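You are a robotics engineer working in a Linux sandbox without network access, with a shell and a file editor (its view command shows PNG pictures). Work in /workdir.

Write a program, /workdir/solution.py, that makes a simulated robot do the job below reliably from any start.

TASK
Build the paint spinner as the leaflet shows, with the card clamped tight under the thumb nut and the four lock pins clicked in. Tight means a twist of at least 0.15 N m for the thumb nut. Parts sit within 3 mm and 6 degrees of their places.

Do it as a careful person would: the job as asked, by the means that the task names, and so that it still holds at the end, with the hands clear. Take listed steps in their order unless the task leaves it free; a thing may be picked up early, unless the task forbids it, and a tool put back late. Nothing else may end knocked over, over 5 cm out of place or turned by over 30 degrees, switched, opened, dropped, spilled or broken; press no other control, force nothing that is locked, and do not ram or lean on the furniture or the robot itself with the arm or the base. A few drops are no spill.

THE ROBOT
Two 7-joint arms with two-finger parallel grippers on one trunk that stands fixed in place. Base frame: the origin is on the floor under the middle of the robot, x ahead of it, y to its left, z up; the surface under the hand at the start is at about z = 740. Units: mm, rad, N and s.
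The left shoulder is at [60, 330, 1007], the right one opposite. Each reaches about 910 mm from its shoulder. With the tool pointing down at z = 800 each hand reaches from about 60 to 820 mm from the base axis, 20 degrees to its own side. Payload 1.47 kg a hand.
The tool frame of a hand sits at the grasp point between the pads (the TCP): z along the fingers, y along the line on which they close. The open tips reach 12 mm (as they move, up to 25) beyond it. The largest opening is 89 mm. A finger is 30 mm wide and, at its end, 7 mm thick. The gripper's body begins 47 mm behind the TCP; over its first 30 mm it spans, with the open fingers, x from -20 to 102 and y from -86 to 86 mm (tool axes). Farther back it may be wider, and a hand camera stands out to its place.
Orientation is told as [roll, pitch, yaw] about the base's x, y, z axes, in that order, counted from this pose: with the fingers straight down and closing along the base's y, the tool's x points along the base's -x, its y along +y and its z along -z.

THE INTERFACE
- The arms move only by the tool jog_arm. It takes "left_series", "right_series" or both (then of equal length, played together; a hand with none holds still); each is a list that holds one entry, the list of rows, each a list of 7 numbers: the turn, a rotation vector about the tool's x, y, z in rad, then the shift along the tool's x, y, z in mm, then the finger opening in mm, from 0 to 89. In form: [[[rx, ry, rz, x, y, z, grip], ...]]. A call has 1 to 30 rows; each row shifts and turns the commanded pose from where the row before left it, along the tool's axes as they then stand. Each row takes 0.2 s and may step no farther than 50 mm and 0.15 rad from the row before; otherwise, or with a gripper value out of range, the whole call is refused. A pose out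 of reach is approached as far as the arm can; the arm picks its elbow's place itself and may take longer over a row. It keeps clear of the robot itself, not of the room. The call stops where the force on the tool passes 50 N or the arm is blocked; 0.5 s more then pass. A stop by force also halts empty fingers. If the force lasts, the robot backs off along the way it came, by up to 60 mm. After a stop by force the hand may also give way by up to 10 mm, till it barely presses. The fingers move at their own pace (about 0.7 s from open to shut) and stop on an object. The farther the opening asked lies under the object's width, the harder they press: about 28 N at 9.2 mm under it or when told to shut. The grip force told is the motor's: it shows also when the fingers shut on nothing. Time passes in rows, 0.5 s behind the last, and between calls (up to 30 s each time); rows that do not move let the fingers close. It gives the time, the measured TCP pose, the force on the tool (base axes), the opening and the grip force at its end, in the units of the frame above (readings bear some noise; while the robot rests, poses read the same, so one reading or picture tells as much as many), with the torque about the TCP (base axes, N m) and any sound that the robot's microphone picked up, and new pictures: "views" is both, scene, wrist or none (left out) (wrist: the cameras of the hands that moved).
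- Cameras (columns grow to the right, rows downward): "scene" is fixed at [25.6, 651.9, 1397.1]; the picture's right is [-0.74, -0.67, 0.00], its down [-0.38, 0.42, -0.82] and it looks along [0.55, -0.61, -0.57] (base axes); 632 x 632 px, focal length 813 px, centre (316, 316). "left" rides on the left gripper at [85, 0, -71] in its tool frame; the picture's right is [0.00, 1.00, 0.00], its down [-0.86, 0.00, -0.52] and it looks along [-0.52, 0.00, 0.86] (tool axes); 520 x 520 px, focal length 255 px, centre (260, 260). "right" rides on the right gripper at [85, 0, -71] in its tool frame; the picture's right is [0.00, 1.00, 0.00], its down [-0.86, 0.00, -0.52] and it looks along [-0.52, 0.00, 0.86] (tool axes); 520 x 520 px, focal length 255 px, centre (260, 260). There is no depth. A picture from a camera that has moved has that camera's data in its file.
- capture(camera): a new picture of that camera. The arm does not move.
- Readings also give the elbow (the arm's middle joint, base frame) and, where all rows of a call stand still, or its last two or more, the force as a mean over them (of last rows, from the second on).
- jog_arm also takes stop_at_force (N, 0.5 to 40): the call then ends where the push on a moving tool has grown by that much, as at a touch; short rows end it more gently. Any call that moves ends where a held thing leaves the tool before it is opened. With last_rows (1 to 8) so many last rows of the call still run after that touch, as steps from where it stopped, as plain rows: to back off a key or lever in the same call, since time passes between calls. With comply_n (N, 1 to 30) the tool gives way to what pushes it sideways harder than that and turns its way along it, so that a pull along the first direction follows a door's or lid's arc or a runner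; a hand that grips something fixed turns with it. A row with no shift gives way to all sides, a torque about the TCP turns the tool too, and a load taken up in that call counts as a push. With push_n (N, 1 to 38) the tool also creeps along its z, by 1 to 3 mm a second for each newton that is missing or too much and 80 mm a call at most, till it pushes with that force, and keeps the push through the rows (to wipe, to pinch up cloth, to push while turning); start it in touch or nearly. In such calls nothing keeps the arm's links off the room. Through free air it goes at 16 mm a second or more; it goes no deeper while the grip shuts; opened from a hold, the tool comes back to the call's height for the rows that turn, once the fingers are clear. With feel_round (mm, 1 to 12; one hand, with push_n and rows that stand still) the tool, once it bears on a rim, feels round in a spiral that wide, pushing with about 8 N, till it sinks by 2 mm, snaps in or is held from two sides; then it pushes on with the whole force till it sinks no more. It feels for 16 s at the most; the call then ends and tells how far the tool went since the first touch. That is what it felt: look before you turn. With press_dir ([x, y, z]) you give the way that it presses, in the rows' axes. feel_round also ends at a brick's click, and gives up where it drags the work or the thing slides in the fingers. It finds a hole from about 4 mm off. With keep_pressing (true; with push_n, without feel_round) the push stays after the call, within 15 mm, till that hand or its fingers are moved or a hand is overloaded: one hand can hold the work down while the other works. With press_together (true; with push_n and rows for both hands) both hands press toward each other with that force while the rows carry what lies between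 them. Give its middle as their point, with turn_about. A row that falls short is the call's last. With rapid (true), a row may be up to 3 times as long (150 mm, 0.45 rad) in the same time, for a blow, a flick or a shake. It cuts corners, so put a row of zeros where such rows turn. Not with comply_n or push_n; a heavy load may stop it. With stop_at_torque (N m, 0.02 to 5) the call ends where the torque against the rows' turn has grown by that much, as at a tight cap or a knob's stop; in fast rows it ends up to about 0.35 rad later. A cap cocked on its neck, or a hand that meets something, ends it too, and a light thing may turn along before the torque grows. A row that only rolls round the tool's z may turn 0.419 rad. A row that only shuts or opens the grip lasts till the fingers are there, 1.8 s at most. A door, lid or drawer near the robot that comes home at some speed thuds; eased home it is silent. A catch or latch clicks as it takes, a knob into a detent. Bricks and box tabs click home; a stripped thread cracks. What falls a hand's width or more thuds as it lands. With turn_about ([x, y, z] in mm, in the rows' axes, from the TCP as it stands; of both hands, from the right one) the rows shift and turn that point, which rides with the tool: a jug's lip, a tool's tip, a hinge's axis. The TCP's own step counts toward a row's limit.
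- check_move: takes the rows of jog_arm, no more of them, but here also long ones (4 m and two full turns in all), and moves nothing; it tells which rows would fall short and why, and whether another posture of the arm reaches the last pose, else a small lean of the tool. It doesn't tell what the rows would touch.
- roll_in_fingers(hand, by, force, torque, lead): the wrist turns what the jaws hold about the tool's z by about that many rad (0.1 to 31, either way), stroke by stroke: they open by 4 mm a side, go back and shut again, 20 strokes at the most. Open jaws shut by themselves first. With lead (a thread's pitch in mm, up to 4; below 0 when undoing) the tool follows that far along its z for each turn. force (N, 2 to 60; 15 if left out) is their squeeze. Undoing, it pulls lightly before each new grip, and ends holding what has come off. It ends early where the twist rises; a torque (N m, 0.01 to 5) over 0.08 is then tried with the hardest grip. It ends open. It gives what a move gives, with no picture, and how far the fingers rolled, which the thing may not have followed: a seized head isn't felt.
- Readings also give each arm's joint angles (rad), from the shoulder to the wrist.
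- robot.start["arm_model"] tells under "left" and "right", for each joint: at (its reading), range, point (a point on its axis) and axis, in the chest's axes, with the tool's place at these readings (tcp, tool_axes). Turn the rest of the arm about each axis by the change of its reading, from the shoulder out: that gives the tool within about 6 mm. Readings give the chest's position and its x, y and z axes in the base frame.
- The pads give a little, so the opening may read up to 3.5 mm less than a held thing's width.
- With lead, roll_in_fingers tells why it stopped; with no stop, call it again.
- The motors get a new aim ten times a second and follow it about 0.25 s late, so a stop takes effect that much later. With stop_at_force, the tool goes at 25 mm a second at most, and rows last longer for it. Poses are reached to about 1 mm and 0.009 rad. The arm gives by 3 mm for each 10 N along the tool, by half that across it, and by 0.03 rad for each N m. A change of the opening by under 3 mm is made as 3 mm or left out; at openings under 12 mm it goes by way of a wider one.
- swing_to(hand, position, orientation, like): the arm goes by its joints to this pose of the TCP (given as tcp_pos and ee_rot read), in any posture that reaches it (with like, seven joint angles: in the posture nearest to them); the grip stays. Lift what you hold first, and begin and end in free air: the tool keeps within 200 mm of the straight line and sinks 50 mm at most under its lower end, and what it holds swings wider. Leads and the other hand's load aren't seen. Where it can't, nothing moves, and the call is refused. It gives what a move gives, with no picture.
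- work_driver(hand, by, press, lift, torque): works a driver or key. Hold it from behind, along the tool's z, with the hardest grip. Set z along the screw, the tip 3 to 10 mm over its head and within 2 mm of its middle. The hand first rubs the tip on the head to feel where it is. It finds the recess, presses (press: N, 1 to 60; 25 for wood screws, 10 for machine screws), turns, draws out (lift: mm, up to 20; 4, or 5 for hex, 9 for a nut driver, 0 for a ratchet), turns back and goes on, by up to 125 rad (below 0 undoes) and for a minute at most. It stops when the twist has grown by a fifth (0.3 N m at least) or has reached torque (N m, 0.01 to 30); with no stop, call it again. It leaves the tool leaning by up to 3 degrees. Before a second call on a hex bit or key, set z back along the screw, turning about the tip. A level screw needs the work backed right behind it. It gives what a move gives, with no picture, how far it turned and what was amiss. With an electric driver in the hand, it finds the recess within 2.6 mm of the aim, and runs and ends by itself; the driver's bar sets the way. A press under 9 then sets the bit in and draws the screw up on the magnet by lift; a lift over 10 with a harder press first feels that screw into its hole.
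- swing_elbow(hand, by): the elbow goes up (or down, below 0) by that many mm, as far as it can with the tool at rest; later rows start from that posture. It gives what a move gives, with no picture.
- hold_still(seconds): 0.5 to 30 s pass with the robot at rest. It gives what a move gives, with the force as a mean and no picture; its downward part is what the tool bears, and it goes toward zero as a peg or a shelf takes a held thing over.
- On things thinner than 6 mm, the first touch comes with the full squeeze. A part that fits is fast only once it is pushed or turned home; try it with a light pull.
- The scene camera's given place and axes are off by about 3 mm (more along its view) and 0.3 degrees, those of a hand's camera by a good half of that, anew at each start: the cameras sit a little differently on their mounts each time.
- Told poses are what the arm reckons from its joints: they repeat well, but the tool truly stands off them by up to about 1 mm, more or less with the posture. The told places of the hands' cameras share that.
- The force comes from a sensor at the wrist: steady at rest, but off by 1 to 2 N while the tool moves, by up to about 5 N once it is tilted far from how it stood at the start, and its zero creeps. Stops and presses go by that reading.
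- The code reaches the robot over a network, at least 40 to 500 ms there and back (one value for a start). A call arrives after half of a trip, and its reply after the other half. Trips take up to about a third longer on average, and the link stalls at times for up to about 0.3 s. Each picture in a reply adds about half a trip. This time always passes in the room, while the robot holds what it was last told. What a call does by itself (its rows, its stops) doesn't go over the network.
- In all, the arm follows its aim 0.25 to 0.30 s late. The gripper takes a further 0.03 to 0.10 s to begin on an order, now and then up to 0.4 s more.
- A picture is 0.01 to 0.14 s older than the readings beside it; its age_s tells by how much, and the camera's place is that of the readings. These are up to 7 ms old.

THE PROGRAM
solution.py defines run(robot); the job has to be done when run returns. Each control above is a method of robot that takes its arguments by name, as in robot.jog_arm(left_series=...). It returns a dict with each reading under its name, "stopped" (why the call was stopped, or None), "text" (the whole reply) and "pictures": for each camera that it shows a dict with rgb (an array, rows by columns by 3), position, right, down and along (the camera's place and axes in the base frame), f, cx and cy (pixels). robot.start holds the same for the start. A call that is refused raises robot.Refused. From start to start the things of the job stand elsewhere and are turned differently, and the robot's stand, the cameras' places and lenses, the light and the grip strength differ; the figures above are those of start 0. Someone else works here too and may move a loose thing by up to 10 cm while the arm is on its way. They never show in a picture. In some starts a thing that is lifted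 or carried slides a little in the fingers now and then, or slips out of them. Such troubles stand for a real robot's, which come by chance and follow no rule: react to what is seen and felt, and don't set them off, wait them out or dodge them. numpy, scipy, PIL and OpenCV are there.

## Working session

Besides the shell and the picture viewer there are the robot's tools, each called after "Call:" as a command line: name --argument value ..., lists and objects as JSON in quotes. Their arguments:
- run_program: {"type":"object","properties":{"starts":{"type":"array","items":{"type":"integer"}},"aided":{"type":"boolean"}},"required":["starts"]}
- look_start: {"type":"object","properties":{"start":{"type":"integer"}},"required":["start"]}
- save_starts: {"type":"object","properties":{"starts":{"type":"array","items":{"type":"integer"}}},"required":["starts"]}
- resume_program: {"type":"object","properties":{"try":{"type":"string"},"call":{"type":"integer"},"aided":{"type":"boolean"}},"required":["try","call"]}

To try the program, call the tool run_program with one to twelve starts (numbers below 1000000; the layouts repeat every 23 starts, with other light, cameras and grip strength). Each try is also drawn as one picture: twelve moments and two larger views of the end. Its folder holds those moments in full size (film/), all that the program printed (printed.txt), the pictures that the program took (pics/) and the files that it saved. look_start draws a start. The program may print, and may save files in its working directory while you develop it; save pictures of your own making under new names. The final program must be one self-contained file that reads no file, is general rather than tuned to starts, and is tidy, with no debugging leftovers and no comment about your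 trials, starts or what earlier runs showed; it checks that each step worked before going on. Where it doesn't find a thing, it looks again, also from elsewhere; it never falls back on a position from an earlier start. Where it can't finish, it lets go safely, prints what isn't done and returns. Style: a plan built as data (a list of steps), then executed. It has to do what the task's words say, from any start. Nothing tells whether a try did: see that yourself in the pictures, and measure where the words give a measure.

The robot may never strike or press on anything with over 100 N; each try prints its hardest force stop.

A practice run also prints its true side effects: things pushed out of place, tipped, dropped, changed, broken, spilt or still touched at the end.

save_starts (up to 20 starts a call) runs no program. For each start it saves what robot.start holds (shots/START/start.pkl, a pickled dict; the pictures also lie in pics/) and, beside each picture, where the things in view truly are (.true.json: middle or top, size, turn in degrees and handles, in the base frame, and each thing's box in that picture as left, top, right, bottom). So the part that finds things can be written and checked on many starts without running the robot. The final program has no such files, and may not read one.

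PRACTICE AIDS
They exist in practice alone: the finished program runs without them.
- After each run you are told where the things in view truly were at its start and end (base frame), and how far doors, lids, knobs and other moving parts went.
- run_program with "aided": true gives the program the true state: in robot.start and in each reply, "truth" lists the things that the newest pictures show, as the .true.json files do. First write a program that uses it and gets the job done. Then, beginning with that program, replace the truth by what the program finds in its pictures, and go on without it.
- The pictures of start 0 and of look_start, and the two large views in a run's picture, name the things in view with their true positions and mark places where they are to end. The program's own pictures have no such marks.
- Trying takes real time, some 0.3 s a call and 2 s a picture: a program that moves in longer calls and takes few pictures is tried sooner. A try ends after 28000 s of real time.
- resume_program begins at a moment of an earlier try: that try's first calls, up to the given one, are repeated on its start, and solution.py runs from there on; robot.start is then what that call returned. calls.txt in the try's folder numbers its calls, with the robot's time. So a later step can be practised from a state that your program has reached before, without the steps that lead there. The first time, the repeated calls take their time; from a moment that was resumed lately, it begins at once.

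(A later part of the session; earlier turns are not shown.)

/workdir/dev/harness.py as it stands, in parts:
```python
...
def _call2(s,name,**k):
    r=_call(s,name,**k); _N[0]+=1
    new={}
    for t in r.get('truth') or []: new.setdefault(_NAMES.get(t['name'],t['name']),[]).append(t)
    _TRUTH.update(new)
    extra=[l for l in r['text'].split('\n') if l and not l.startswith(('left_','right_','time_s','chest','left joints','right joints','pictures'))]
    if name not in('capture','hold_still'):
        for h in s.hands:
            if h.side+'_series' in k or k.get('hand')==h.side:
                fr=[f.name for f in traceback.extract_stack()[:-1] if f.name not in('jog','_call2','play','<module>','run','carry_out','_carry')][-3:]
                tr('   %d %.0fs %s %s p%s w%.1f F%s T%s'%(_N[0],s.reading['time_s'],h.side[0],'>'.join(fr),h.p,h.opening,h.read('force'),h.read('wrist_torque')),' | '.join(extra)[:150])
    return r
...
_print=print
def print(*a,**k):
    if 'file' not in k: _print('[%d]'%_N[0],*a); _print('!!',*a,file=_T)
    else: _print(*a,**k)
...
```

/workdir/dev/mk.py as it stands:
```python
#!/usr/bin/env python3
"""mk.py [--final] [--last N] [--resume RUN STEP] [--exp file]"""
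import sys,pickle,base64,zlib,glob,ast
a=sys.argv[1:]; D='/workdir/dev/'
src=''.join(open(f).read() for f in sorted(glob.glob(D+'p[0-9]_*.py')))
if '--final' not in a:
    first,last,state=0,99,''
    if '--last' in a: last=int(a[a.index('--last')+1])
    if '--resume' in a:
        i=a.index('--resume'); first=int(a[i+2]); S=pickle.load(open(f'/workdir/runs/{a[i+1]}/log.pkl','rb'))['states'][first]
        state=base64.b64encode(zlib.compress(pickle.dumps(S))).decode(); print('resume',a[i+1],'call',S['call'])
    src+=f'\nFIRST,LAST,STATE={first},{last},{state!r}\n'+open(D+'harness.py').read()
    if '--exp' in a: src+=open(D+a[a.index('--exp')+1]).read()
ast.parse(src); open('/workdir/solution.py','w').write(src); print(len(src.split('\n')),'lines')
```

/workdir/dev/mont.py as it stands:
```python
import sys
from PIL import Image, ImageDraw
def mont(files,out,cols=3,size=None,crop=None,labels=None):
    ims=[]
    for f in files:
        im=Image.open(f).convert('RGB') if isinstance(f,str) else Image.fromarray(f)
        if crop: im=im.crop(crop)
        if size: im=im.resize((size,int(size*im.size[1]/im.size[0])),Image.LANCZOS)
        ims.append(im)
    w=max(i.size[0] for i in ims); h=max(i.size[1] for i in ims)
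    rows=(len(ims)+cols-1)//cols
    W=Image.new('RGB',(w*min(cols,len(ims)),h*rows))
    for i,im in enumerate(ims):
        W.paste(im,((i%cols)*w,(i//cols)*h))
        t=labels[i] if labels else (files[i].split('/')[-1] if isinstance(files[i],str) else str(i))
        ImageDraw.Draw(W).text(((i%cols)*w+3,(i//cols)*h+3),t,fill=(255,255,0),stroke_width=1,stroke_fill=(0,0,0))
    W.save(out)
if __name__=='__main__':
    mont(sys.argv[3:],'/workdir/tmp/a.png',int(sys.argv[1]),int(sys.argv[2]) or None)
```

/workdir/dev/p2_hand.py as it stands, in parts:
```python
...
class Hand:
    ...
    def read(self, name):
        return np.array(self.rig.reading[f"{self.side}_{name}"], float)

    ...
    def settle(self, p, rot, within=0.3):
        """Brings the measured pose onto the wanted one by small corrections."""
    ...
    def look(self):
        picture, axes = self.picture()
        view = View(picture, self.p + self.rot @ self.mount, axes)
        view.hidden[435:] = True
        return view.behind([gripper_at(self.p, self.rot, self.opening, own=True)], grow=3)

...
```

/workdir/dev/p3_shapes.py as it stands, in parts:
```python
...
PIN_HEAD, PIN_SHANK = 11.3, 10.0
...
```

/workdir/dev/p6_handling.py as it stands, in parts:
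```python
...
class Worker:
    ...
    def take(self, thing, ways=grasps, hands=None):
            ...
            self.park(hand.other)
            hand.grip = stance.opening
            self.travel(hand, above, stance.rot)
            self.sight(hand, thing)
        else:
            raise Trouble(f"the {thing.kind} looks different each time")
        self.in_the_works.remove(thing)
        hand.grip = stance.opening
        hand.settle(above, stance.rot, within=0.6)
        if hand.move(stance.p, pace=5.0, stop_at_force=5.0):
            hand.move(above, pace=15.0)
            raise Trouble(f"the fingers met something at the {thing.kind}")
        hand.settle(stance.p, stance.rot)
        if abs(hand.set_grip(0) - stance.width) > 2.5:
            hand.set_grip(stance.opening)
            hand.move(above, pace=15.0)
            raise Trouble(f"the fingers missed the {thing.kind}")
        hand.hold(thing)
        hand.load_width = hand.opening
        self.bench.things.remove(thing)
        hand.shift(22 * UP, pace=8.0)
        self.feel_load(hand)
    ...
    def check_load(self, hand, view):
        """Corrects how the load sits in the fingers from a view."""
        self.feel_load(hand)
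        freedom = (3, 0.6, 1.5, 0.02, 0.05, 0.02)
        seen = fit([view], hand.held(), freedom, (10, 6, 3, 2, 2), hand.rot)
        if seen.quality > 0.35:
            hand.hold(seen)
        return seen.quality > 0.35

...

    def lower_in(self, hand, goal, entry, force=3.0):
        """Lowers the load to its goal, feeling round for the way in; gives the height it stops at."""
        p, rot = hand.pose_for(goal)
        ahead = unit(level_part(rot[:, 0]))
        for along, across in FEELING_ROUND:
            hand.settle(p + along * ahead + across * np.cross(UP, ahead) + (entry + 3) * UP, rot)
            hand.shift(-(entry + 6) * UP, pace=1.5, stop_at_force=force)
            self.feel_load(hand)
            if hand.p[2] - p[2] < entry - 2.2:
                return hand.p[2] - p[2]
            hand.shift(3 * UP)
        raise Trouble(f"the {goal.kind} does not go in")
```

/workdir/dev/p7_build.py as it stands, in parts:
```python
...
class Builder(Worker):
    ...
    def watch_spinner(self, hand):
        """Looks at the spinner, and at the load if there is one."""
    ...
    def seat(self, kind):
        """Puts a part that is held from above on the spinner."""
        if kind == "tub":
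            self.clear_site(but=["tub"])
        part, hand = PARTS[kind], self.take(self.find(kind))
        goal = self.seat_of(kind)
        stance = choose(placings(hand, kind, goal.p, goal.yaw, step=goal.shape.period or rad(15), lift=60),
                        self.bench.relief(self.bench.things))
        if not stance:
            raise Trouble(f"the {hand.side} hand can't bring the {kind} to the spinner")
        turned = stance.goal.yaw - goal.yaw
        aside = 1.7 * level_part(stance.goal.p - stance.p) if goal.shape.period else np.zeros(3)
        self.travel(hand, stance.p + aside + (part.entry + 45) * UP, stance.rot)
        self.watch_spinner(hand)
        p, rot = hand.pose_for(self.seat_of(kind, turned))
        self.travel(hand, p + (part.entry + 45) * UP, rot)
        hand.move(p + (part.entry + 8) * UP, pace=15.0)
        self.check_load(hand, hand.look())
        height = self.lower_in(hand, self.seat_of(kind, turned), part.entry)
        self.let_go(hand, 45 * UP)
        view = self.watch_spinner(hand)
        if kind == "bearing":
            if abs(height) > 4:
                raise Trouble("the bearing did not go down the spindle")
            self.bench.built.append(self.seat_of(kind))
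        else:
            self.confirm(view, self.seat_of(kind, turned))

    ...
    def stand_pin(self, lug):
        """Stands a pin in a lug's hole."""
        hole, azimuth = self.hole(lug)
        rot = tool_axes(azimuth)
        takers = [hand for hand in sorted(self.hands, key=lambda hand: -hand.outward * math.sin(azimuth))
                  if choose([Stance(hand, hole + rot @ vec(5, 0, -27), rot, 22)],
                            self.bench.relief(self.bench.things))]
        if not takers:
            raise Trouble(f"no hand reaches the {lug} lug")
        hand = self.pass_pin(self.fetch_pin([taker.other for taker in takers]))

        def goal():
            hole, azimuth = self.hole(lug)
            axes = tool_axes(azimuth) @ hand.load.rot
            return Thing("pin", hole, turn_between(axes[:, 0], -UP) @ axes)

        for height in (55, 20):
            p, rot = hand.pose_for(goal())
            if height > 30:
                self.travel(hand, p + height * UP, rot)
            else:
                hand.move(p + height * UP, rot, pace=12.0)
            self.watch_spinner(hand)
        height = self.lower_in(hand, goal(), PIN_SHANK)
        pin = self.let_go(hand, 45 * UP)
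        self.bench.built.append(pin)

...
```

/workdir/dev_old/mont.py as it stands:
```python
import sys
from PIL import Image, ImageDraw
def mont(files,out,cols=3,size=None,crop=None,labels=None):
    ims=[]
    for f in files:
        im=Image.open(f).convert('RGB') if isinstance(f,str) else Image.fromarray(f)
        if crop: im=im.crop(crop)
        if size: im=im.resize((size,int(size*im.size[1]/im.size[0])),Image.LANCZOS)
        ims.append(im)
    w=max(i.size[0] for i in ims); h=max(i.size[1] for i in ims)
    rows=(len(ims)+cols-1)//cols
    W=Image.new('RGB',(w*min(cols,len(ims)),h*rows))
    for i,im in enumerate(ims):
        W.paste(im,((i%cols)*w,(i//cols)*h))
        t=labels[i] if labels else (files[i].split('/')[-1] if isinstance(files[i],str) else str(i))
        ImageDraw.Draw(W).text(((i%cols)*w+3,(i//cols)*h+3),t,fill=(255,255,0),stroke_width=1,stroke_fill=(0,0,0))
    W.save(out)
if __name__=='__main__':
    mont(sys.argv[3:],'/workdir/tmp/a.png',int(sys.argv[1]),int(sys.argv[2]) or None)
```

Call:
run_program --starts '[0]' --aided true

```text
start 0: the program ran to its end; ended at 137 s after 111 calls; force stops 0; side effects: none; picture: runs/018_start0/film.png
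truly, at the start (base frame, mm): spinner base middle [703.0, -13.0, 768.0], turned -8.0 degrees; drip tub middle [736.0, 238.0, 755.0], turned -9.0 degrees; thrust bearing middle [594.0, -88.0, 745.0], turned -36.0 degrees; spinner platter middle [525.0, 309.0, 757.0], turned 142.0 degrees; spin card middle [536.0, -204.0, 759.0], turned -71.0 degrees; splash collar middle [743.0, -207.0, 759.0], turned -75.0 degrees; thumb nut middle [425.0, -183.0, 747.0], turned -18.0 degrees; lock pin middle [597.0, -41.0, 747.0], turned 59.0 degrees; lock pin middle [804.0, 14.0, 747.0], turned -4.0 degrees; lock pin middle [611.0, -310.0, 747.0], turned 108.0 degrees; lock pin middle [499.0, 202.0, 747.0], turned -105.0 degrees; platter rest middle [505.0, 125.0, 749.0], turned -90.0 degrees; card rest middle [536.0, -204.0, 749.0], turned -71.0 degrees; pin holder middle [505.0, -50.0, 748.0], turned -90.0 degrees
truly, at the end (base frame, mm): spinner base middle [599.0, 80.0, 768.0], turned 0.0 degrees; drip tub middle [599.0, 80.0, 777.0], turned -90.0 degrees; thrust bearing middle [594.0, -88.0, 745.0], turned -36.0 degrees; spinner platter middle [525.0, 309.0, 757.0], turned 142.0 degrees; spin card middle [536.0, -204.0, 759.0], turned -71.0 degrees; splash collar middle [743.0, -207.0, 759.0], turned -75.0 degrees; thumb nut middle [425.0, -183.0, 747.0], turned -18.0 degrees; lock pin middle [597.0, -41.0, 747.0], turned 59.0 degrees; lock pin middle [804.0, 14.0, 747.0], turned -4.0 degrees; lock pin middle [611.0, -310.0, 747.0], turned 108.0 degrees; lock pin middle [499.0, 202.0, 747.0], turned -105.0 degrees; card rest middle [536.0, -204.0, 749.0], turned -71.0 degrees; pin holder middle [505.0, -50.0, 748.0], turned -90.0 degrees; platter rest middle [505.0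, 125.0, 749.0], turned -90.0 degrees; spinner leaflet middle [946.0, -50.0, 873.0], turned -89.0 degrees
[96] put the drip tub on the boss: the spinner is not to be seen
[111] put the drip tub on the boss: no hand can get at it
[111] put the drip tub on the boss: no hand can get at it
[111] put the drip tub on the boss: no hand can get at it
[111] put the drip tub on the boss: no hand can get at it
[111] Not done: put the drip tub on the boss; put the bearing on the spindle; put the platter on the bearing; put the card on the stud; put the thumb nut on the stud; tighten the thumb nut; put the splash collar on the tub; stand a pin in the far left lug; stand a pin in the far right lug; stand a pin in the near left lug; stand a pin in the near right lug; take the hands away
calls 111 time 136.8
```

```bash
cd /workdir; cut -c1-200 runs/018_start0/trace.txt | grep -v "travel\|settle" | head -110
```

```text
== STEP 0 look over the table (call 0)
   1 6s l _run_code>survey>move p[ 470.   260.7 1019.9] w88.8 F[ 0.  -0.3 -0.3] T[ 0.06 -0.01  0.  ] 
   2 11s r _run_code>survey>move p[ 469.8 -260.  1020.3] w88.8 F[-0.6  0.   0.3] T[-0.01 -0.06  0.01] 
   3 13s l survey>align_camera>move p[ 640.   340.4 1019.6] w88.8 F[-0.4 -0.1 -0.4] T[ 0.05 -0.05  0.  ] 
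   6 16s l survey>align_camera>move p[ 640.   260.2 1020.1] w88.8 F[ 0.3 -0.1 -0.6] T[0.02 0.01 0.  ] 
   9 18s l _run_code>survey>move p[ 659.6  219.5 1019.8] w88.8 F[-0.1 -0.5 -0.3] T[0.09 0.   0.02] 
  look #0 call 11 left q[ 0.22  0.12 -0.02  1.92 -0.16  0.62  0.31]
   12 21s l _run_code>survey>move p[ 469.5  259.9 1019.7] w88.8 F[ 0.1  0.1 -0.2] T[0.   0.01 0.  ] 
  look #1 call 14 left q[ 0.25 -0.37 -0.06  2.32 -0.07  0.99  0.23]
   15 24s r survey>align_camera>move p[ 640.2 -340.5 1019.9] w88.8 F[-0.3  0.2  0.5] T[-0.03  0.01 -0.02] 
   18 26s r survey>align_camera>move p[ 639.7 -260.4 1019.9] w88.8 F[ 0.1 -0.2  0.4] T[0.03 0.04 0.03] 
   21 29s r _run_code>survey>move p[ 659.7 -219.9 1020.9] w88.8 F[ 0.2 -0.3  0.5] T[0.03 0.05 0.03] 
  look #2 call 23 right q[ 0.7   0.14 -0.52  1.92 -0.04  0.62  0.23]
   24 32s r _run_code>survey>move p[ 469.1 -260.2 1019.6] w88.8 F[-0.4  0.3  0.1] T[-0.04 -0.03  0.  ] 
  look #3 call 26 right q[ 0.75 -0.42 -0.49  2.31 -0.29  1.02  0.41]
     fit measure platter p[523.76 307.97 742.03] moved [-0.11 -0.24  2.03] turned 0.6 tilt 0.6 q1.00 err [-1.1 -1.1  2. ] tilt0
     fit measure platter p[523.76 307.97 742.03] moved [-0.11 -0.27  2.03] turned 0.6 tilt 0.6 q1.00 err [-1.1 -1.1  2. ] tilt0
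     fit measure platter p[523.87 308.21 740.  ] moved [0.11 0.24 0.  ] turned 0.0 tilt 0.0 q1.00 err [-1.1 -0.8  0. ] tilt0
== end 0 ok=True call 26 t=33 real 21
   thing leaflet [947.82 -51.33 740.  ] yaw 1 q0.70 
   thing tub [734.99 236.9  740.  ] yaw -9 q0.95  err [-1.  -1.1  0. ] tilt0 dyaw 0.1
   thing collar [ 743.59 -208.68  740.  ] yaw 15 q0.61  err [ 0.6 -1.7  0.4] tilt0 dyaw -0.0
   thing base [703.51 -14.51 740.  ] yaw 0 q0.99  err [ 0.5 -1.5  0. ] tilt0
   thing card [ 536.32 -205.13  758.  ] yaw 0 q1.00  err [ 0.3 -1.1 -0.4] tilt0
   thing card rest [ 536.32 -205.13  740.  ] yaw 0 q0.00  err [ 0.3 -1.1  0. ] tilt0
   thing platter [523.87 308.21 740.  ] yaw 0 q0.95  err [-1.1 -0.8  0. ] tilt0
   thing pin holder [505.68 -51.34 740.  ] yaw -90 q0.94  err [ 0.7 -1.3  0. ] tilt0 dyaw -0.1
   thing platter rest [503.43 124.63 740.  ] yaw 0 q0.73  err [-1.6 -0.4  0. ] tilt0
   thing nut [ 425.54 -184.44  740.  ] yaw 0 q0.87  err [ 0.5 -1.4  0.2] tilt0
   thing pin [596.08 -41.48 746.6 ] yaw 59 q0.94  err [-1.3 -1.  -0.4] tilt90 dyaw 0.2
   thing pin [498.39 200.98 746.6 ] yaw -103 q0.91  err [-0.5 -0.4 -0.4] tilt90 dyaw 1.7
   thing pin [803.28  13.2  746.6 ] yaw -4 q0.89  err [-1.4 -0.7 -0.4] tilt90 dyaw -0.1
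   thing pin [ 611.85 -310.78  746.6 ] yaw 106 q0.88  err [ 1.  -1.4 -0.4] tilt90 dyaw -1.5
   thing bearing [592.  -88.9 740. ] yaw 0 q0.99  err [-2.  -0.9  0. ] tilt0
== STEP 1 choose a place to build (call 26)
== end 1 ok=True call 26 t=33 real 0
   site [600.  80. 740.]
== STEP 2 stand the base there (call 26)
  look #4 call 31 right q[ 0.75  0.82 -0.37  1.32  0.2   0.83  0.4 ]
     fit measure base p[703.15 -13.98 740.  ] moved [-0.36  0.53  0.  ] turned 0.0 tilt 0.0 q0.96 err [ 0.2 -1.   0. ] tilt0
     fit measure base p[703.15 -13.98 740.  ] moved [0.37 0.53 0.  ] turned 0.0 tilt 0.0 q0.96 err [ 0.2 -1.   0. ] tilt0
  look #5 call 34 right q[ 0.79  0.85 -0.42  1.29  0.2   0.86  0.56]
     fit measure base p[703.28 -14.21 740.  ] moved [ 0.13 -0.23  0.  ] turned 0.0 tilt 0.0 q0.95 err [ 0.3 -1.2  0. ] tilt0
     fit measure base p[703.28 -14.21 740.  ] moved [0.25 0.47 0.  ] turned 0.0 tilt 0.0 q0.95 err [ 0.3 -1.2  0. ] tilt0
   41 54s r place_base>take>move p[702.2 -14.8 790.9] w50.0 F[-0.4  0.2  0.3] T[-0.03 -0.05  0.  ] 
   45 58s r place_base>take>set_grip p[701.1 -13.6 792.4] w36.0 F[-3.8 -0.5  2.1] T[ 0.09 -0.28  0.01] 
   46 59s r take>shift>move p[700.9 -14.4 813.4] w36.0 F[-0.1  0.3 -7. ] T[-0.04  0.02  0.  ] 
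  look #6 call 50 right q[ 0.99  0.78 -0.4   1.48  0.17  0.75  0.61]
     fit check_load base p[600.59  79.81 769.35] moved [-0.25  0.2   0.66] turned 0.6 tilt 0.8 q0.92 err [ 1.  -0.2  0.3] tilt0
   54 68s r set_down>shift>move p[597.3  80.  792.8] w36.0 F[-0.5  0.2 -5.1] T[-0.02  0.05  0.01] stopped in row 7 (right hand): the force on the tool changed by as much as was asked; the commanded po
   55 69s r set_down>let_go>set_grip p[597.4  80.2 793.2] w45.6 F[-0.5  0.3 -0.1] T[-0.05 -0.06 -0.01] 
   56 70s r let_go>shift>move p[586.6  80.1 831.4] w45.6 F[-0.9  0.1 -0.3] T[-0.01 -0.15  0.01] 
  look #7 call 58 right q[ 1.02  0.73 -0.41  1.53  0.15  0.74  0.64]
     fit measure base p[599.41  79.75 740.  ] moved [-0.25 -0.16  0.  ] turned 0.0 tilt 0.0 q0.87 err [ 0.4 -0.2  0. ] tilt0
     fit measure base p[599.41  79.75 740.  ] moved [0.45 0.49 0.  ] turned 0.0 tilt 0.0 q0.87 err [ 0.4 -0.2  0. ] tilt0
== end 2 ok=True call 58 t=71 real 26
== STEP 3 put the drip tub on the boss (call 58)
  look #8 call 63 left q[ 0.35  0.68 -0.28  1.55  0.21  0.94  1.43]
     fit measure tub p[736.02 236.69 740.  ] moved [ 1.04 -0.21  0.  ] turned 0.0 tilt 0.0 q0.70 err [ 0.  -1.3  0. ] tilt0 dyaw 0.1
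     fit measure tub p[736.02 236.69 740.  ] moved [-0.2  -0.01  0.  ] turned 0.0 tilt 0.0 q0.70 err [ 0.  -1.3  0. ] tilt0 dyaw 0.1
   70 90s l seat>take>move p[672.4 247.2 777.8] w22.0 F[-0.3 -0.2 -0.4] T[ 0.03 -0.06  0.  ] 
   77 96s l seat>take>set_grip p[673.3 246.6 778. ] w5.2 F[0.1 0.  0.4] T[-0.07 -0.02  0.02] 
   78 98s l take>shift>move p[672.5 246.2 799.7] w5.2 F[-0.1 -0.3 -1.2] T[0.05 0.03 0.  ] 
  look #9 call 81 left q[ 0.48  0.6   0.03  1.53 -0.02  1.02  0.53]
     fit check_load tub p[600.37 -27.73 818.71] moved [-0.78  0.22 -0.33] turned 2.4 tilt 2.3 q0.50 err [-0.2 -0.2 -0.3] tilt0 dyaw 0.5
     fit follow_spinner base p[597.53  80.55 740.  ] moved [-1.88  0.8   0.  ] turned 0.0 tilt 0.0 q0.83 err [-1.5  0.6  0. ] tilt0
   83 106s l _run_code>seat>move p[594.6 145.6 817.8] w5.2 F[ 0.   0.1 -1. ] T[0.04 0.   0.  ] 
  look #10 call 85 left q[0.33 0.47 0.01 1.86 0.01 0.77 0.34]
     fit check_load tub p[597.    81.48 781.43] moved [ 0.16  0.15 -0.13] turned 0.5 tilt 0.7 q0.46 err [-1.2  0.5 -0.6] tilt2 dyaw -0.1
   92 114s l lower_in>shift>move p[595.4 144.8 808.1] w5.2 F[ 0.4  0.  -1.5] T[ 0.05  0.05 -0.01] stopped in row 6 (left hand): the force on the tool changed by as much as was asked; the commanded pos
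   93 115s l seat>let_go>set_grip p[595.6 144.8 808.4] w14.8 F[ 0.4  0.  -0.3] T[-0.01  0.05 -0.01] 
   94 116s l let_go>shift>move p[595.3 144.2 853.7] w14.8 F[ 0.4 -0.1 -0.4] T[0.02 0.05 0.  ] 
  look #11 call 96 left q[0.32 0.43 0.01 1.82 0.02 0.87 0.34]
     fit follow_spinner base p[602.73  84.08 740.  ] moved [5.2  3.53 0.  ] turned 0.0 tilt 0.0 q0.10 err [3.7 4.1 0. ] tilt0
!! put the drip tub on the boss: the spinner is not to be seen
  look #12 call 100 left q[ 0.25 -0.37 -0.05  2.32 -0.07  0.99  0.23]
  look #13 call 103 left q[ 0.24  0.12 -0.03  1.93 -0.15  0.62  0.31]
  look #14 call 108 right q[ 0.6  -0.39 -0.36  2.31 -0.22  1.01  0.34]
  look #15 call 111 right q[ 0.58  0.14 -0.39  1.92 -0.07  0.62  0.24]
!! put the drip tub on the boss: no hand can get at it
!! put the drip tub on the boss: no hand can get at it
!! put the drip tub on the boss: no hand can get at it
!! put the drip tub on the boss: no hand can get at it
== end 3 ok=False call 111 t=137 real 48
!! Not done: put the drip tub on the boss; put the bearing on the spindle; put the platter on the bearing; put the card on the stud; put the thumb nut on the stud; tighten the thumb nut; put the splas
```

```bash
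cd /workdir; dev/ov.py 018_start0 3 500 8:0 9 10 11:full 7:0
```

```text
(no output)
```

View /workdir/tmp/a.png

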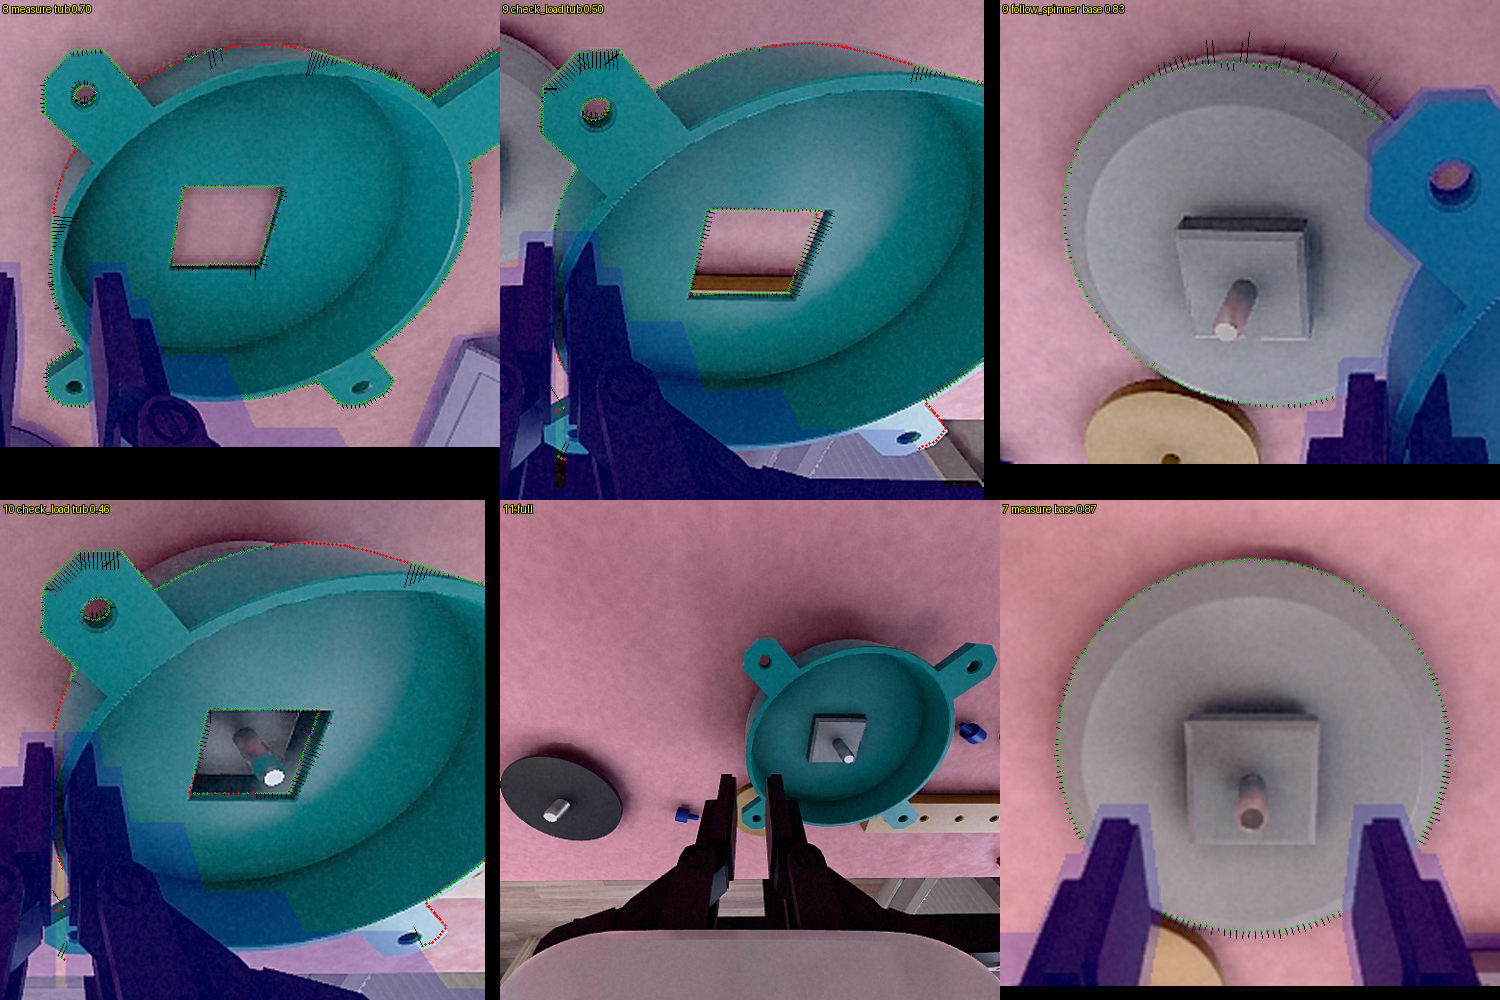

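```bash
cd /workdir; python3 - <<'E'
p='dev/p6_handling.py'; s=open(p).read()
s=s.replace("freedom = (3, 0.6, 1.5, 0.02, 0.05, 0.02)","freedom = (3, 0.1, 1.0, 0.0005, 0.003, 0.002)")
s=s.replace("if hand.p[2] - p[2] < entry - 2.2:","if hand.p[2] - p[2] < (home or min(4.0, entry / 2)):")
s=s.replace("def lower_in(self, hand, goal, entry, force=3.0):","def lower_in(self, hand, goal, entry, force=3.0, home=None):")
s=s.replace("hand.settle(above, stance.rot, within=0.6)","hand.settle(above, stance.rot, within=0.8)")
s=s.replace("        hand.settle(stance.p, stance.rot)\n","        hand.settle(stance.p, stance.rot, within=0.7)\n")
open(p,'w').write(s)
p='dev/p7_build.py'; s=open(p).read()
s=s.replace("aside = 1.7 * level_part","aside = 2 * level_part")
s=s.replace('''        view = self.watch_spinner(hand)
        if kind == "bearing":
            if abs(height) > 4:''','''        view = hand.look() if goal.shape.period else self.watch_spinner(hand)
        if kind == "bearing":
            if abs(height) > 4:''')
s=s.replace("height = self.lower_in(hand, goal(), PIN_SHANK)","height = self.lower_in(hand, goal(), PIN_SHANK, home=7.5)")
open(p,'w').write(s)
p='dev/harness.py'; s=open(p).read()
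s=s.replace("'carry_out','_carry')","'carry_out','_carry','_run_code','move')")
s=s.replace("""    if 'file' not in k: _print('[%d]'%_N[0],*a); _print('!!',*a,file=_T)""","""    if 'file' not in k: _print('[%d]'%_N[0],' '.join(map(str,a))[:90]); _print('!!',*a,file=_T)""")
s=s.replace("' | '.join(extra)[:150])","' | '.join(extra).replace('the force on the tool changed by as much as was asked','F').replace(\"the commanded pose now lies on the row's line, as far along as the tool got\",'')[:120])")
open(p,'w').write(s)
E
dev/mk.py --last 7
```

```text
1763 lines
```

Call:
run_program --starts '[0,3,8,13]' --aided true

```text
start 0: the program ran to its end; ended at 310 s after 256 calls; force stops 0; side effects: none; picture: runs/019_start0/film.png
truly, at the start (base frame, mm): spinner base middle [703.0, -13.0, 768.0], turned -8.0 degrees; drip tub middle [736.0, 238.0, 755.0], turned -9.0 degrees; thrust bearing middle [594.0, -88.0, 745.0], turned -36.0 degrees; spinner platter middle [525.0, 309.0, 757.0], turned 142.0 degrees; spin card middle [536.0, -204.0, 759.0], turned -71.0 degrees; splash collar middle [743.0, -207.0, 759.0], turned -75.0 degrees; thumb nut middle [425.0, -183.0, 747.0], turned -18.0 degrees; lock pin middle [597.0, -41.0, 747.0], turned 59.0 degrees; lock pin middle [804.0, 14.0, 747.0], turned -4.0 degrees; lock pin middle [611.0, -310.0, 747.0], turned 108.0 degrees; lock pin middle [499.0, 202.0, 747.0], turned -105.0 degrees; platter rest middle [505.0, 125.0, 749.0], turned -90.0 degrees; card rest middle [536.0, -204.0, 749.0], turned -71.0 degrees; pin holder middle [505.0, -50.0, 748.0], turned -90.0 degrees
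truly, at the end (base frame, mm): spinner base middle [600.0, 80.0, 768.0], turned 0.0 degrees; drip tub middle [600.0, 81.0, 777.0], turned -89.0 degrees; spinner platter middle [600.0, 80.0, 801.0], turned 112.0 degrees; spin card middle [600.0, 79.0, 802.0], turned -71.0 degrees; splash collar middle [743.0, -207.0, 759.0], turned -75.0 degrees; thumb nut middle [600.0, 80.0, 820.0], turned -2.0 degrees; lock pin middle [597.0, -41.0, 747.0], turned 59.0 degrees; lock pin middle [804.0, 14.0, 747.0], turned -4.0 degrees; lock pin middle [611.0, -310.0, 747.0], turned 108.0 degrees; lock pin middle [499.0, 202.0, 747.0], turned -105.0 degrees; platter rest middle [505.0, 125.0, 749.0], turned -90.0 degrees; pin holder middle [505.0, -50.0, 748.0], turned -90.0 degrees; card rest middle [535.0, -207.0, 749.0], turned -72.0 degrees; spinner leaflet middle [946.0, -50.0, 873.0], turned -89.0 degrees
[256] The paint spinner is built.
calls 256 time 310.0

start 3: the program ran to its end; ended at 289 s after 248 calls; force stops 0; side effects: none; picture: runs/019_start3/film.png
truly, at the start (base frame, mm): spinner base middle [607.0, 115.0, 768.0], turned -11.0 degrees; drip tub middle [703.0, 304.0, 755.0], turned 2.0 degrees; thrust bearing middle [575.0, 447.0, 745.0], turned 50.0 degrees; spinner platter middle [499.0, 383.0, 757.0], turned 90.0 degrees; spin card middle [475.0, -138.0, 759.0], turned -118.0 degrees; splash collar middle [658.0, -142.0, 759.0], turned -32.0 degrees; thumb nut middle [526.0, -66.0, 747.0], turned -161.0 degrees; lock pin middle [383.0, 213.0, 747.0], turned 134.0 degrees; lock pin middle [368.0, -270.0, 747.0], turned 7.0 degrees; lock pin middle [708.0, 107.0, 747.0], turned -7.0 degrees; lock pin middle [393.0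, 87.0, 747.0], turned -147.0 degrees; platter rest middle [455.0, 225.0, 749.0], turned -90.0 degrees; card rest middle [475.0, -138.0, 749.0], turned -118.0 degrees; pin holder middle [455.0, 50.0, 748.0], turned -90.0 degrees
truly, at the end (base frame, mm): drip tub middle [558.0, 52.0, 777.0], turned 0.0 degrees; spinner platter middle [558.0, 52.0, 801.0], turned 61.0 degrees; spin card middle [558.0, 53.0, 802.0], turned -133.0 degrees; splash collar middle [658.0, -142.0, 759.0], turned -32.0 degrees; thumb nut middle [558.0, 52.0, 820.0], turned 169.0 degrees; lock pin middle [383.0, 213.0, 747.0], turned 134.0 degrees; lock pin middle [368.0, -270.0, 747.0], turned 7.0 degrees; lock pin middle [708.0, 107.0, 747.0], turned -7.0 degrees; lock pin middle [393.0, 87.0, 747.0], turned -147.0 degrees; pin holder middle [455.0, 50.0, 748.0], turned -90.0 degrees; platter rest middle [455.0, 225.0, 749.0], turned -90.0 degrees; card rest middle [475.0, -141.0, 749.0], turned -117.0 degrees; spinner leaflet middle [895.0, -32.0, 873.0], turned -85.0 degrees
[248] The paint spinner is built.
calls 248 time 289.0

start 8: the program ran to its end; ended at 378 s after 289 calls; force stops 0; side effects: none; picture: runs/019_start8/film.png
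truly, at the start (base frame, mm): spinner base middle [660.0, 29.0, 768.0], turned -91.0 degrees; drip tub middle [704.0, 231.0, 755.0], turned 51.0 degrees; thrust bearing middle [628.0, 385.0, 745.0], turned 92.0 degrees; spinner platter middle [516.0, 354.0, 757.0], turned -172.0 degrees; spin card middle [523.0, -137.0, 759.0], turned -101.0 degrees; splash collar middle [793.0, -130.0, 759.0], turned -102.0 degrees; thumb nut middle [586.0, -309.0, 747.0], turned 122.0 degrees; lock pin middle [515.0, 163.0, 747.0], turned -26.0 degrees; lock pin middle [517.0, 28.0, 747.0], turned 88.0 degrees; lock pin middle [459.0, 45.0, 747.0], turned 78.0 degrees; lock pin middle [784.0, 69.0, 747.0], turned -32.0 degrees; platter rest middle [555.0, 225.0, 749.0], turned -90.0 degrees; card rest middle [523.0, -137.0, 749.0], turned -101.0 degrees; pin holder middle [555.0, 50.0, 748.0], turned -90.0 degrees
truly, at the end (base frame, mm): drip tub middle [640.0, 3.0, 777.0], turned -1.0 degrees; spinner platter middle [640.0, 2.0, 801.0], turned 158.0 degrees; spin card middle [640.0, 1.0, 802.0], turned -100.0 degrees; splash collar middle [793.0, -130.0, 759.0], turned -102.0 degrees; thumb nut middle [640.0, 2.0, 820.0], turned 166.0 degrees; lock pin middle [515.0, 163.0, 747.0], turned -26.0 degrees; lock pin middle [517.0, 28.0, 747.0], turned 88.0 degrees; lock pin middle [459.0, 45.0, 747.0], turned 78.0 degrees; lock pin middle [784.0, 69.0, 747.0], turned -32.0 degrees; pin holder middle [555.0, 50.0, 748.0], turned -90.0 degrees; card rest middle [523.0, -140.0, 749.0], turned -99.0 degrees; platter rest middle [555.0, 225.0, 749.0], turned -90.0 degrees; spinner leaflet middle [1010.0, 10.0, 873.0], turned -91.0 degrees
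[289] The paint spinner is built.
calls 289 time 377.7

start 13: the program ran to its end; ended at 576 s after 445 calls; force stops 0; side effects: none; picture: runs/019_start13/film.png
truly, at the start (base frame, mm): spinner base middle [682.0, 9.0, 768.0], turned -127.0 degrees; drip tub middle [735.0, 220.0, 755.0], turned 108.0 degrees; thrust bearing middle [475.0, 144.0, 745.0], turned -3.0 degrees; spinner platter middle [561.0, 380.0, 757.0], turned 61.0 degrees; spin card middle [555.0, -175.0, 759.0], turned -90.0 degrees; splash collar middle [717.0, -211.0, 759.0], turned 159.0 degrees; thumb nut middle [494.0, -310.0, 747.0], turned 110.0 degrees; lock pin middle [465.0, -137.0, 747.0], turned -52.0 degrees; lock pin middle [468.0, -11.0, 747.0], turned -41.0 degrees; lock pin middle [563.0, -303.0, 747.0], turned -158.0 degrees; lock pin middle [489.0, 32.0, 747.0], turned -42.0 degrees; platter rest middle [555.0, 175.0, 749.0], turned -90.0 degrees; pin holder middle [555.0, 0.0, 748.0], turned -90.0 degrees; card rest middle [555.0, -175.0, 749.0], turned -90.0 degrees
truly, at the end (base frame, mm): spinner base middle [639.0, 1.0, 768.0], turned -90.0 degrees; drip tub middle [639.0, 1.0, 777.0], turned 90.0 degrees; spinner platter middle [639.0, 1.0, 801.0], turned 30.0 degrees; spin card middle [638.0, 1.0, 802.0], turned -136.0 degrees; splash collar middle [717.0, -211.0, 759.0], turned 159.0 degrees; thumb nut middle [639.0, 1.0, 820.0], turned 139.0 degrees; lock pin middle [465.0, -137.0, 747.0], turned -52.0 degrees; lock pin middle [468.0, -11.0, 747.0], turned -41.0 degrees; lock pin middle [563.0, -303.0, 747.0], turned -158.0 degrees; lock pin middle [489.0, 32.0, 747.0], turned -42.0 degrees; pin holder middle [555.0,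 0.0, 748.0], turned -90.0 degrees; platter rest middle [555.0, 175.0, 749.0], turned -90.0 degrees; card rest middle [556.0, -178.0, 749.0], turned -89.0 degrees; spinner leaflet middle [982.0, 77.0, 873.0], turned -81.0 degrees
[170] put the drip tub on the boss: the tub does not go in
[445] The paint spinner is built.
calls 445 time 576.0
```

```bash
cd /workdir; grep -h "== end" runs/019_start13/trace.txt; for s in 0 3 8 13; do echo S$s; grep -h "lower_in>shift.*stopped\|confirm\|== STEP [3-7]" runs/019_start$s/trace.txt | awk '/STEP/{printf "\n%s %s:",$2,$3} /lower_in/{printf " z%s",$7} /confirm/{printf " [%s]",$0}' | sed 's/     fit confirm//g; s/ turned [0-9.]*//g' | cut -c1-330; echo; done; grep -h "check_load tub\|follow_spinner base\|measure tub" runs/019_start13/trace.txt | cut -c1-160
```

```text
== end 0 ok=True call 26 t=37 real 28
== end 1 ok=True call 26 t=37 real 0
== end 2 ok=True call 51 t=77 real 30
== end 3 ok=True call 221 t=289 real 194
== end 4 ok=True call 250 t=327 real 35
== end 5 ok=True call 342 t=436 real 91
== end 6 ok=True call 389 t=502 real 61
== end 7 ok=True call 445 t=576 real 70
S0

STEP 3: z800.7] [ tub p[599.48  80.45 762.37] moved [ 0.3  -0.28  0.37] tilt 0.2 q0.51 err [-0.5 -0.5  0.4] tilt0 dyaw -0.1] [ tub p[599.43  80.43 762.  ] moved [-0.05 -0.02  0.  ] tilt 0.0 q0.50 err [-0.6 -0.6  0. ] tilt0 dyaw -0.1]
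STEP 4: z821.6] z821.7] z811.1] z821.5] z820.3] z821.8] z799.9]
STEP 5: z828. [ platter p[599.12  80.26 784.86] moved [-0.29 -0.43  0.86] tilt 0.2 q0.93 err [-0.9 -0.7  0.9] tilt0] [ platter p[598.89  80.47 784.  ] moved [-0.23  0.21  0.  ] tilt 0.0 q0.89 err [-1.1 -0.5  0. ] tilt0]
STEP 6: z818.3] [ card p[599.71  79.86 801.88] moved [ 0.34 -1.07  1.08] tilt 0.8 q0.69 err [-0.3  0.9  0.5] tilt0] [ card p[599.56  79.34 800.8 ] moved [-0.15 -0.52  0.  ] tilt 0.0 q0.58 err [-0.4  0.3 -0.6] tilt0]
STEP 7: z840.7] [ nut p[600.56  79.97 812.88] moved [ 0.29 -0.54 -0.12] tilt 0.0 q0.56 err [ 0.6 -0.   0.1] tilt0] [ nut p[600.62  79.99 813.  ] moved [0.06 0.01 0.  ] tilt 0.0 q0.58 err [ 0.6 -0.   0.2] tilt0]

S3

STEP 3: z807.3] z800.5] [ tub p[558.92  51.23 761.7 ] moved [ 0.28  0.62 -0.3 ] tilt 0.1 q0.52 err [-0.  -0.8 -0.3] tilt0 dyaw 0.0] [ tub p[559.08  51.35 762.  ] moved [0.16 0.12 0.  ] tilt 0.0 q0.51 err [ 0.1 -0.7  0. ] tilt0 dyaw 0.0]
STEP 4: z800.4]
STEP 5: z832.1] z827.9] [ platter p[558.47  50.84 784.67] moved [1.05 0.06 0.67] tilt 0.1 q0.87 err [-0.5 -1.1  0.7] tilt0] [ platter p[558.22  50.99 784.  ] moved [-0.24  0.15  0.  ] tilt 0.0 q0.87 err [-0.8 -1.   0. ] tilt0]
STEP 6: z819.3] [ card p[559.69  49.74 802.65] moved [-0.24 -0.74  1.85] tilt 0.5 q0.70 err [ 0.7 -0.3  1.2] tilt0] [ card p[559.45  49.08 800.8 ] moved [-0.24 -0.66  0.  ] tilt 0.0 q0.43 err [ 0.5 -0.9 -0.6] tilt0]
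STEP 7: z841.3] [ nut p[558.12  51.22 812.6 ] moved [ 0.06  0.32 -0.4 ] tilt 0.1 q0.61 err [ 0.1 -0.8 -0.2] tilt0] [ nut p[558.22  51.3  813.  ] moved [0.1  0.08 0.  ] tilt 0.0 q0.61 err [ 0.2 -0.7  0.2] tilt0]

S8

STEP 3: z800.1] [ tub p[640.35   2.06 762.24] moved [0.57 0.42 0.24] tilt 1.4 q0.47 err [ 0.1 -0.2  0.2] tilt0 dyaw 0.3] [ tub p[639.74   1.54 762.  ] moved [-0.61 -0.51  0.  ] tilt 0.0 q0.35 err [-0.3 -0.5  0. ] tilt0 dyaw 0.3]
STEP 4: z801.2]
STEP 5: z831.5] z836.7] z837.8] z827.9] [ platter p[639.61   1.94 785.26] moved [ 0.22 -0.12  1.26] tilt 0.3 q0.94 err [-0.4 -1.   1.3] tilt0] [ platter p[639.34   2.21 784.  ] moved [-0.27  0.28  0.  ] tilt 0.0 q0.80 err [-0.7 -0.8  0. ] tilt0]
STEP 6: z819.4] [ card p[640.3    3.12 802.5 ] moved [0.24 0.75 1.7 ] tilt 1.0 q0.66 err [0.3 0.1 1.1] tilt0] [ card p[639.99   2.33 800.8 ] moved [-0.31 -0.8   0.  ] tilt 0.0 q0.39 err [-0.  -0.7 -0.6] tilt0]
STEP 7: z843.7] z843.4] z844.2] z844.2] z840.4] [ nut p[640.03   2.33 813.06] moved [ 0.23 -0.77  0.06] tilt 0.1 q0.56 err [0.  0.3 0.3] tilt0] [ nut p[639.96   2.28 813.  ] moved [-0.07 -0.05  0.  ] tilt 0.0 q0.56 err [-0.   0.3  0.2] tilt0]

S13

STEP 3: z808.9] z809.1] z807.6] z808.9] z808. z809.5] z808.7] z809.1] z808.7] z809.9] z809.4] z811. z809.3] z804. [ tub p[639.81   1.43 762.23] moved [ 1.05 -0.22  0.23] tilt 1.5 q0.50 err [0.6 0.1 0.2] tilt0 dyaw 0.5] [ tub p[639.32   0.63 762.  ] moved [-0.49 -0.79  0.  ] tilt 0.0 q0.47 err [ 0.3 -0.4  0. ] tilt0 dyaw 0.6]
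STEP 4: z800.2]
STEP 5: z838.1] z836.7] z840. z839. z836. z838.3] z839.9] z838.3] z838.5] z828.1] [ platter p[639.41   0.4  785.54] moved [ 0.51 -1.42  1.54] tilt 0.6 q0.88 err [ 0.3 -0.7  1.5] tilt0] [ platter p[638.99   0.72 784.  ] moved [-0.42  0.32  0.  ] tilt 0.0 q0.72 err [-0.  -0.3  0. ] tilt0]
STEP 6: z818.2] [ card p[640.25   0.29 803.09] moved [0.14 0.05 2.29] tilt 0.5 q0.70 err [1.3 0.3 1.7] tilt0] [ card p[639.94  -0.73 800.8 ] moved [-0.32 -1.02  0.  ] tilt 0.0 q0.39 err [ 0.9 -0.7 -0.6] tilt0]
STEP 7: z843.9] z843.5] z844. z844.1] z840.2] [ nut p[638.69   0.48 812.73] moved [ 0.88 -1.32 -0.27] tilt 0.0 q0.47 err [-0.3 -0.5 -0. ] tilt0] [ nut p[638.88   0.6  813.  ] moved [0.19 0.12 0.  ] tilt 0.0 q0.47 err [-0.1 -0.4  0.2] tilt0]

     fit measure tub p[736.11 219.5  740.  ] moved [-0.01 -0.81  0.  ] turned 0.1 tilt 0.0 q0.66 err [ 1.1 -0.5  0. ] tilt0 dyaw 0.5
     fit measure tub p[736.11 219.49 740.  ] moved [0.23 0.68 0.  ] turned 0.1 tilt 0.0 q0.66 err [ 1.1 -0.5  0. ] tilt0 dyaw 0.5
     fit check_load tub p[ 640.41 -127.41  818.39] moved [-0.28  0.01 -1.01] turned 0.1 tilt 0.1 q0.24 err [-0.6 -0.4 -0.6] tilt0 dyaw -0.7
     fit follow_spinner base p[639.35   1.59 740.  ] moved [-0.34  1.08  0.  ] turned 0.0 tilt 0.0 q0.63 err [-0.6  0.6  0. ] tilt0
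     fit check_load tub p[638.76   2.12 781.11] moved [-0.42  0.04 -1.39] turned 0.2 tilt 0.1 q0.22 err [-1.3 -0.9 -0.9] tilt0 dyaw -0.7
     fit check_load tub p[709.25 263.45 771.43] moved [ 0.07  0.05 -0.37] turned 0.1 tilt 0.5 q0.23 err [ 0.1 -0.6 -0.6] tilt0 dyaw -0.2
     fit measure tub p[709.96 264.28 740.  ] moved [ 0.18 -0.69  0.  ] turned 0.1 tilt 0.0 q0.66 err [1.  0.3 0. ] tilt0 dyaw 0.1
     fit measure tub p[709.96 264.28 740.  ] moved [0.18 0.49 0.  ] turned 0.1 tilt 0.0 q0.66 err [1.  0.3 0. ] tilt0 dyaw 0.1
     fit check_load tub p[ 640.07 -126.75  818.53] moved [-0.02  0.11 -0.15] turned 0.1 tilt 0.2 q0.38 err [ 0.1 -0.8  0.5] tilt0 dyaw -0.2
     fit follow_spinner base p[638.75   1.65 740.  ] moved [-0.6   0.05  0.  ] turned 0.0 tilt 0.0 q0.65 err [-0.2  0.6  0. ] tilt0
     fit check_load tub p[638.41   1.98 781.36] moved [0.34 0.06 0.36] turned 0.1 tilt 0.3 q0.45 err [ 0.5 -1.1  0.4] tilt0 dyaw -0.2
```

```bash
cd /workdir; grep -h "look #\|fit check_load\|fit follow\|fit confirm" runs/019_start13/trace.txt | awk '/look/{printf "\n%s %s:",$2,$5} /fit/{printf " %s/%s",$2,$3}' | tr '\n' ';' | cut -c1-1500; dev/ov.py 019_start13 2 760 8:0 9:0 019_start8/10:0 11:0
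```

```text
;#0 left:;#1 left:;#2 right:;#3 right:;#4 left:;#5 left:;#6 left: check_load/base;#7 left:;#8 left:;#9 left: check_load/tub follow_spinner/base;#10 left: check_load/tub;#11 left: check_load/tub;#12 left:;#13 left:;#14 left:;#15 left: check_load/tub follow_spinner/base;#16 left: check_load/tub;#17 left: confirm/tub confirm/tub;#18 left:;#19 left: check_load/bearing follow_spinner/tub;#20 left: check_load/bearing;#21 left: follow_spinner/tub;#22 left:;#23 left: check_load/platter follow_spinner/tub;#24 left: check_load/platter;#25 left: follow_spinner/tub confirm/platter confirm/platter;#26 right:;#27 right:;#28 left: follow_spinner/tub;#29 left:;#30 left:;#31 left: confirm/card confirm/card;#32 right:;#33 right: check_load/nut follow_spinner/tub;#34 right: check_load/nut;#35 right: follow_spinner/tub confirm/nut confirm/nut
```

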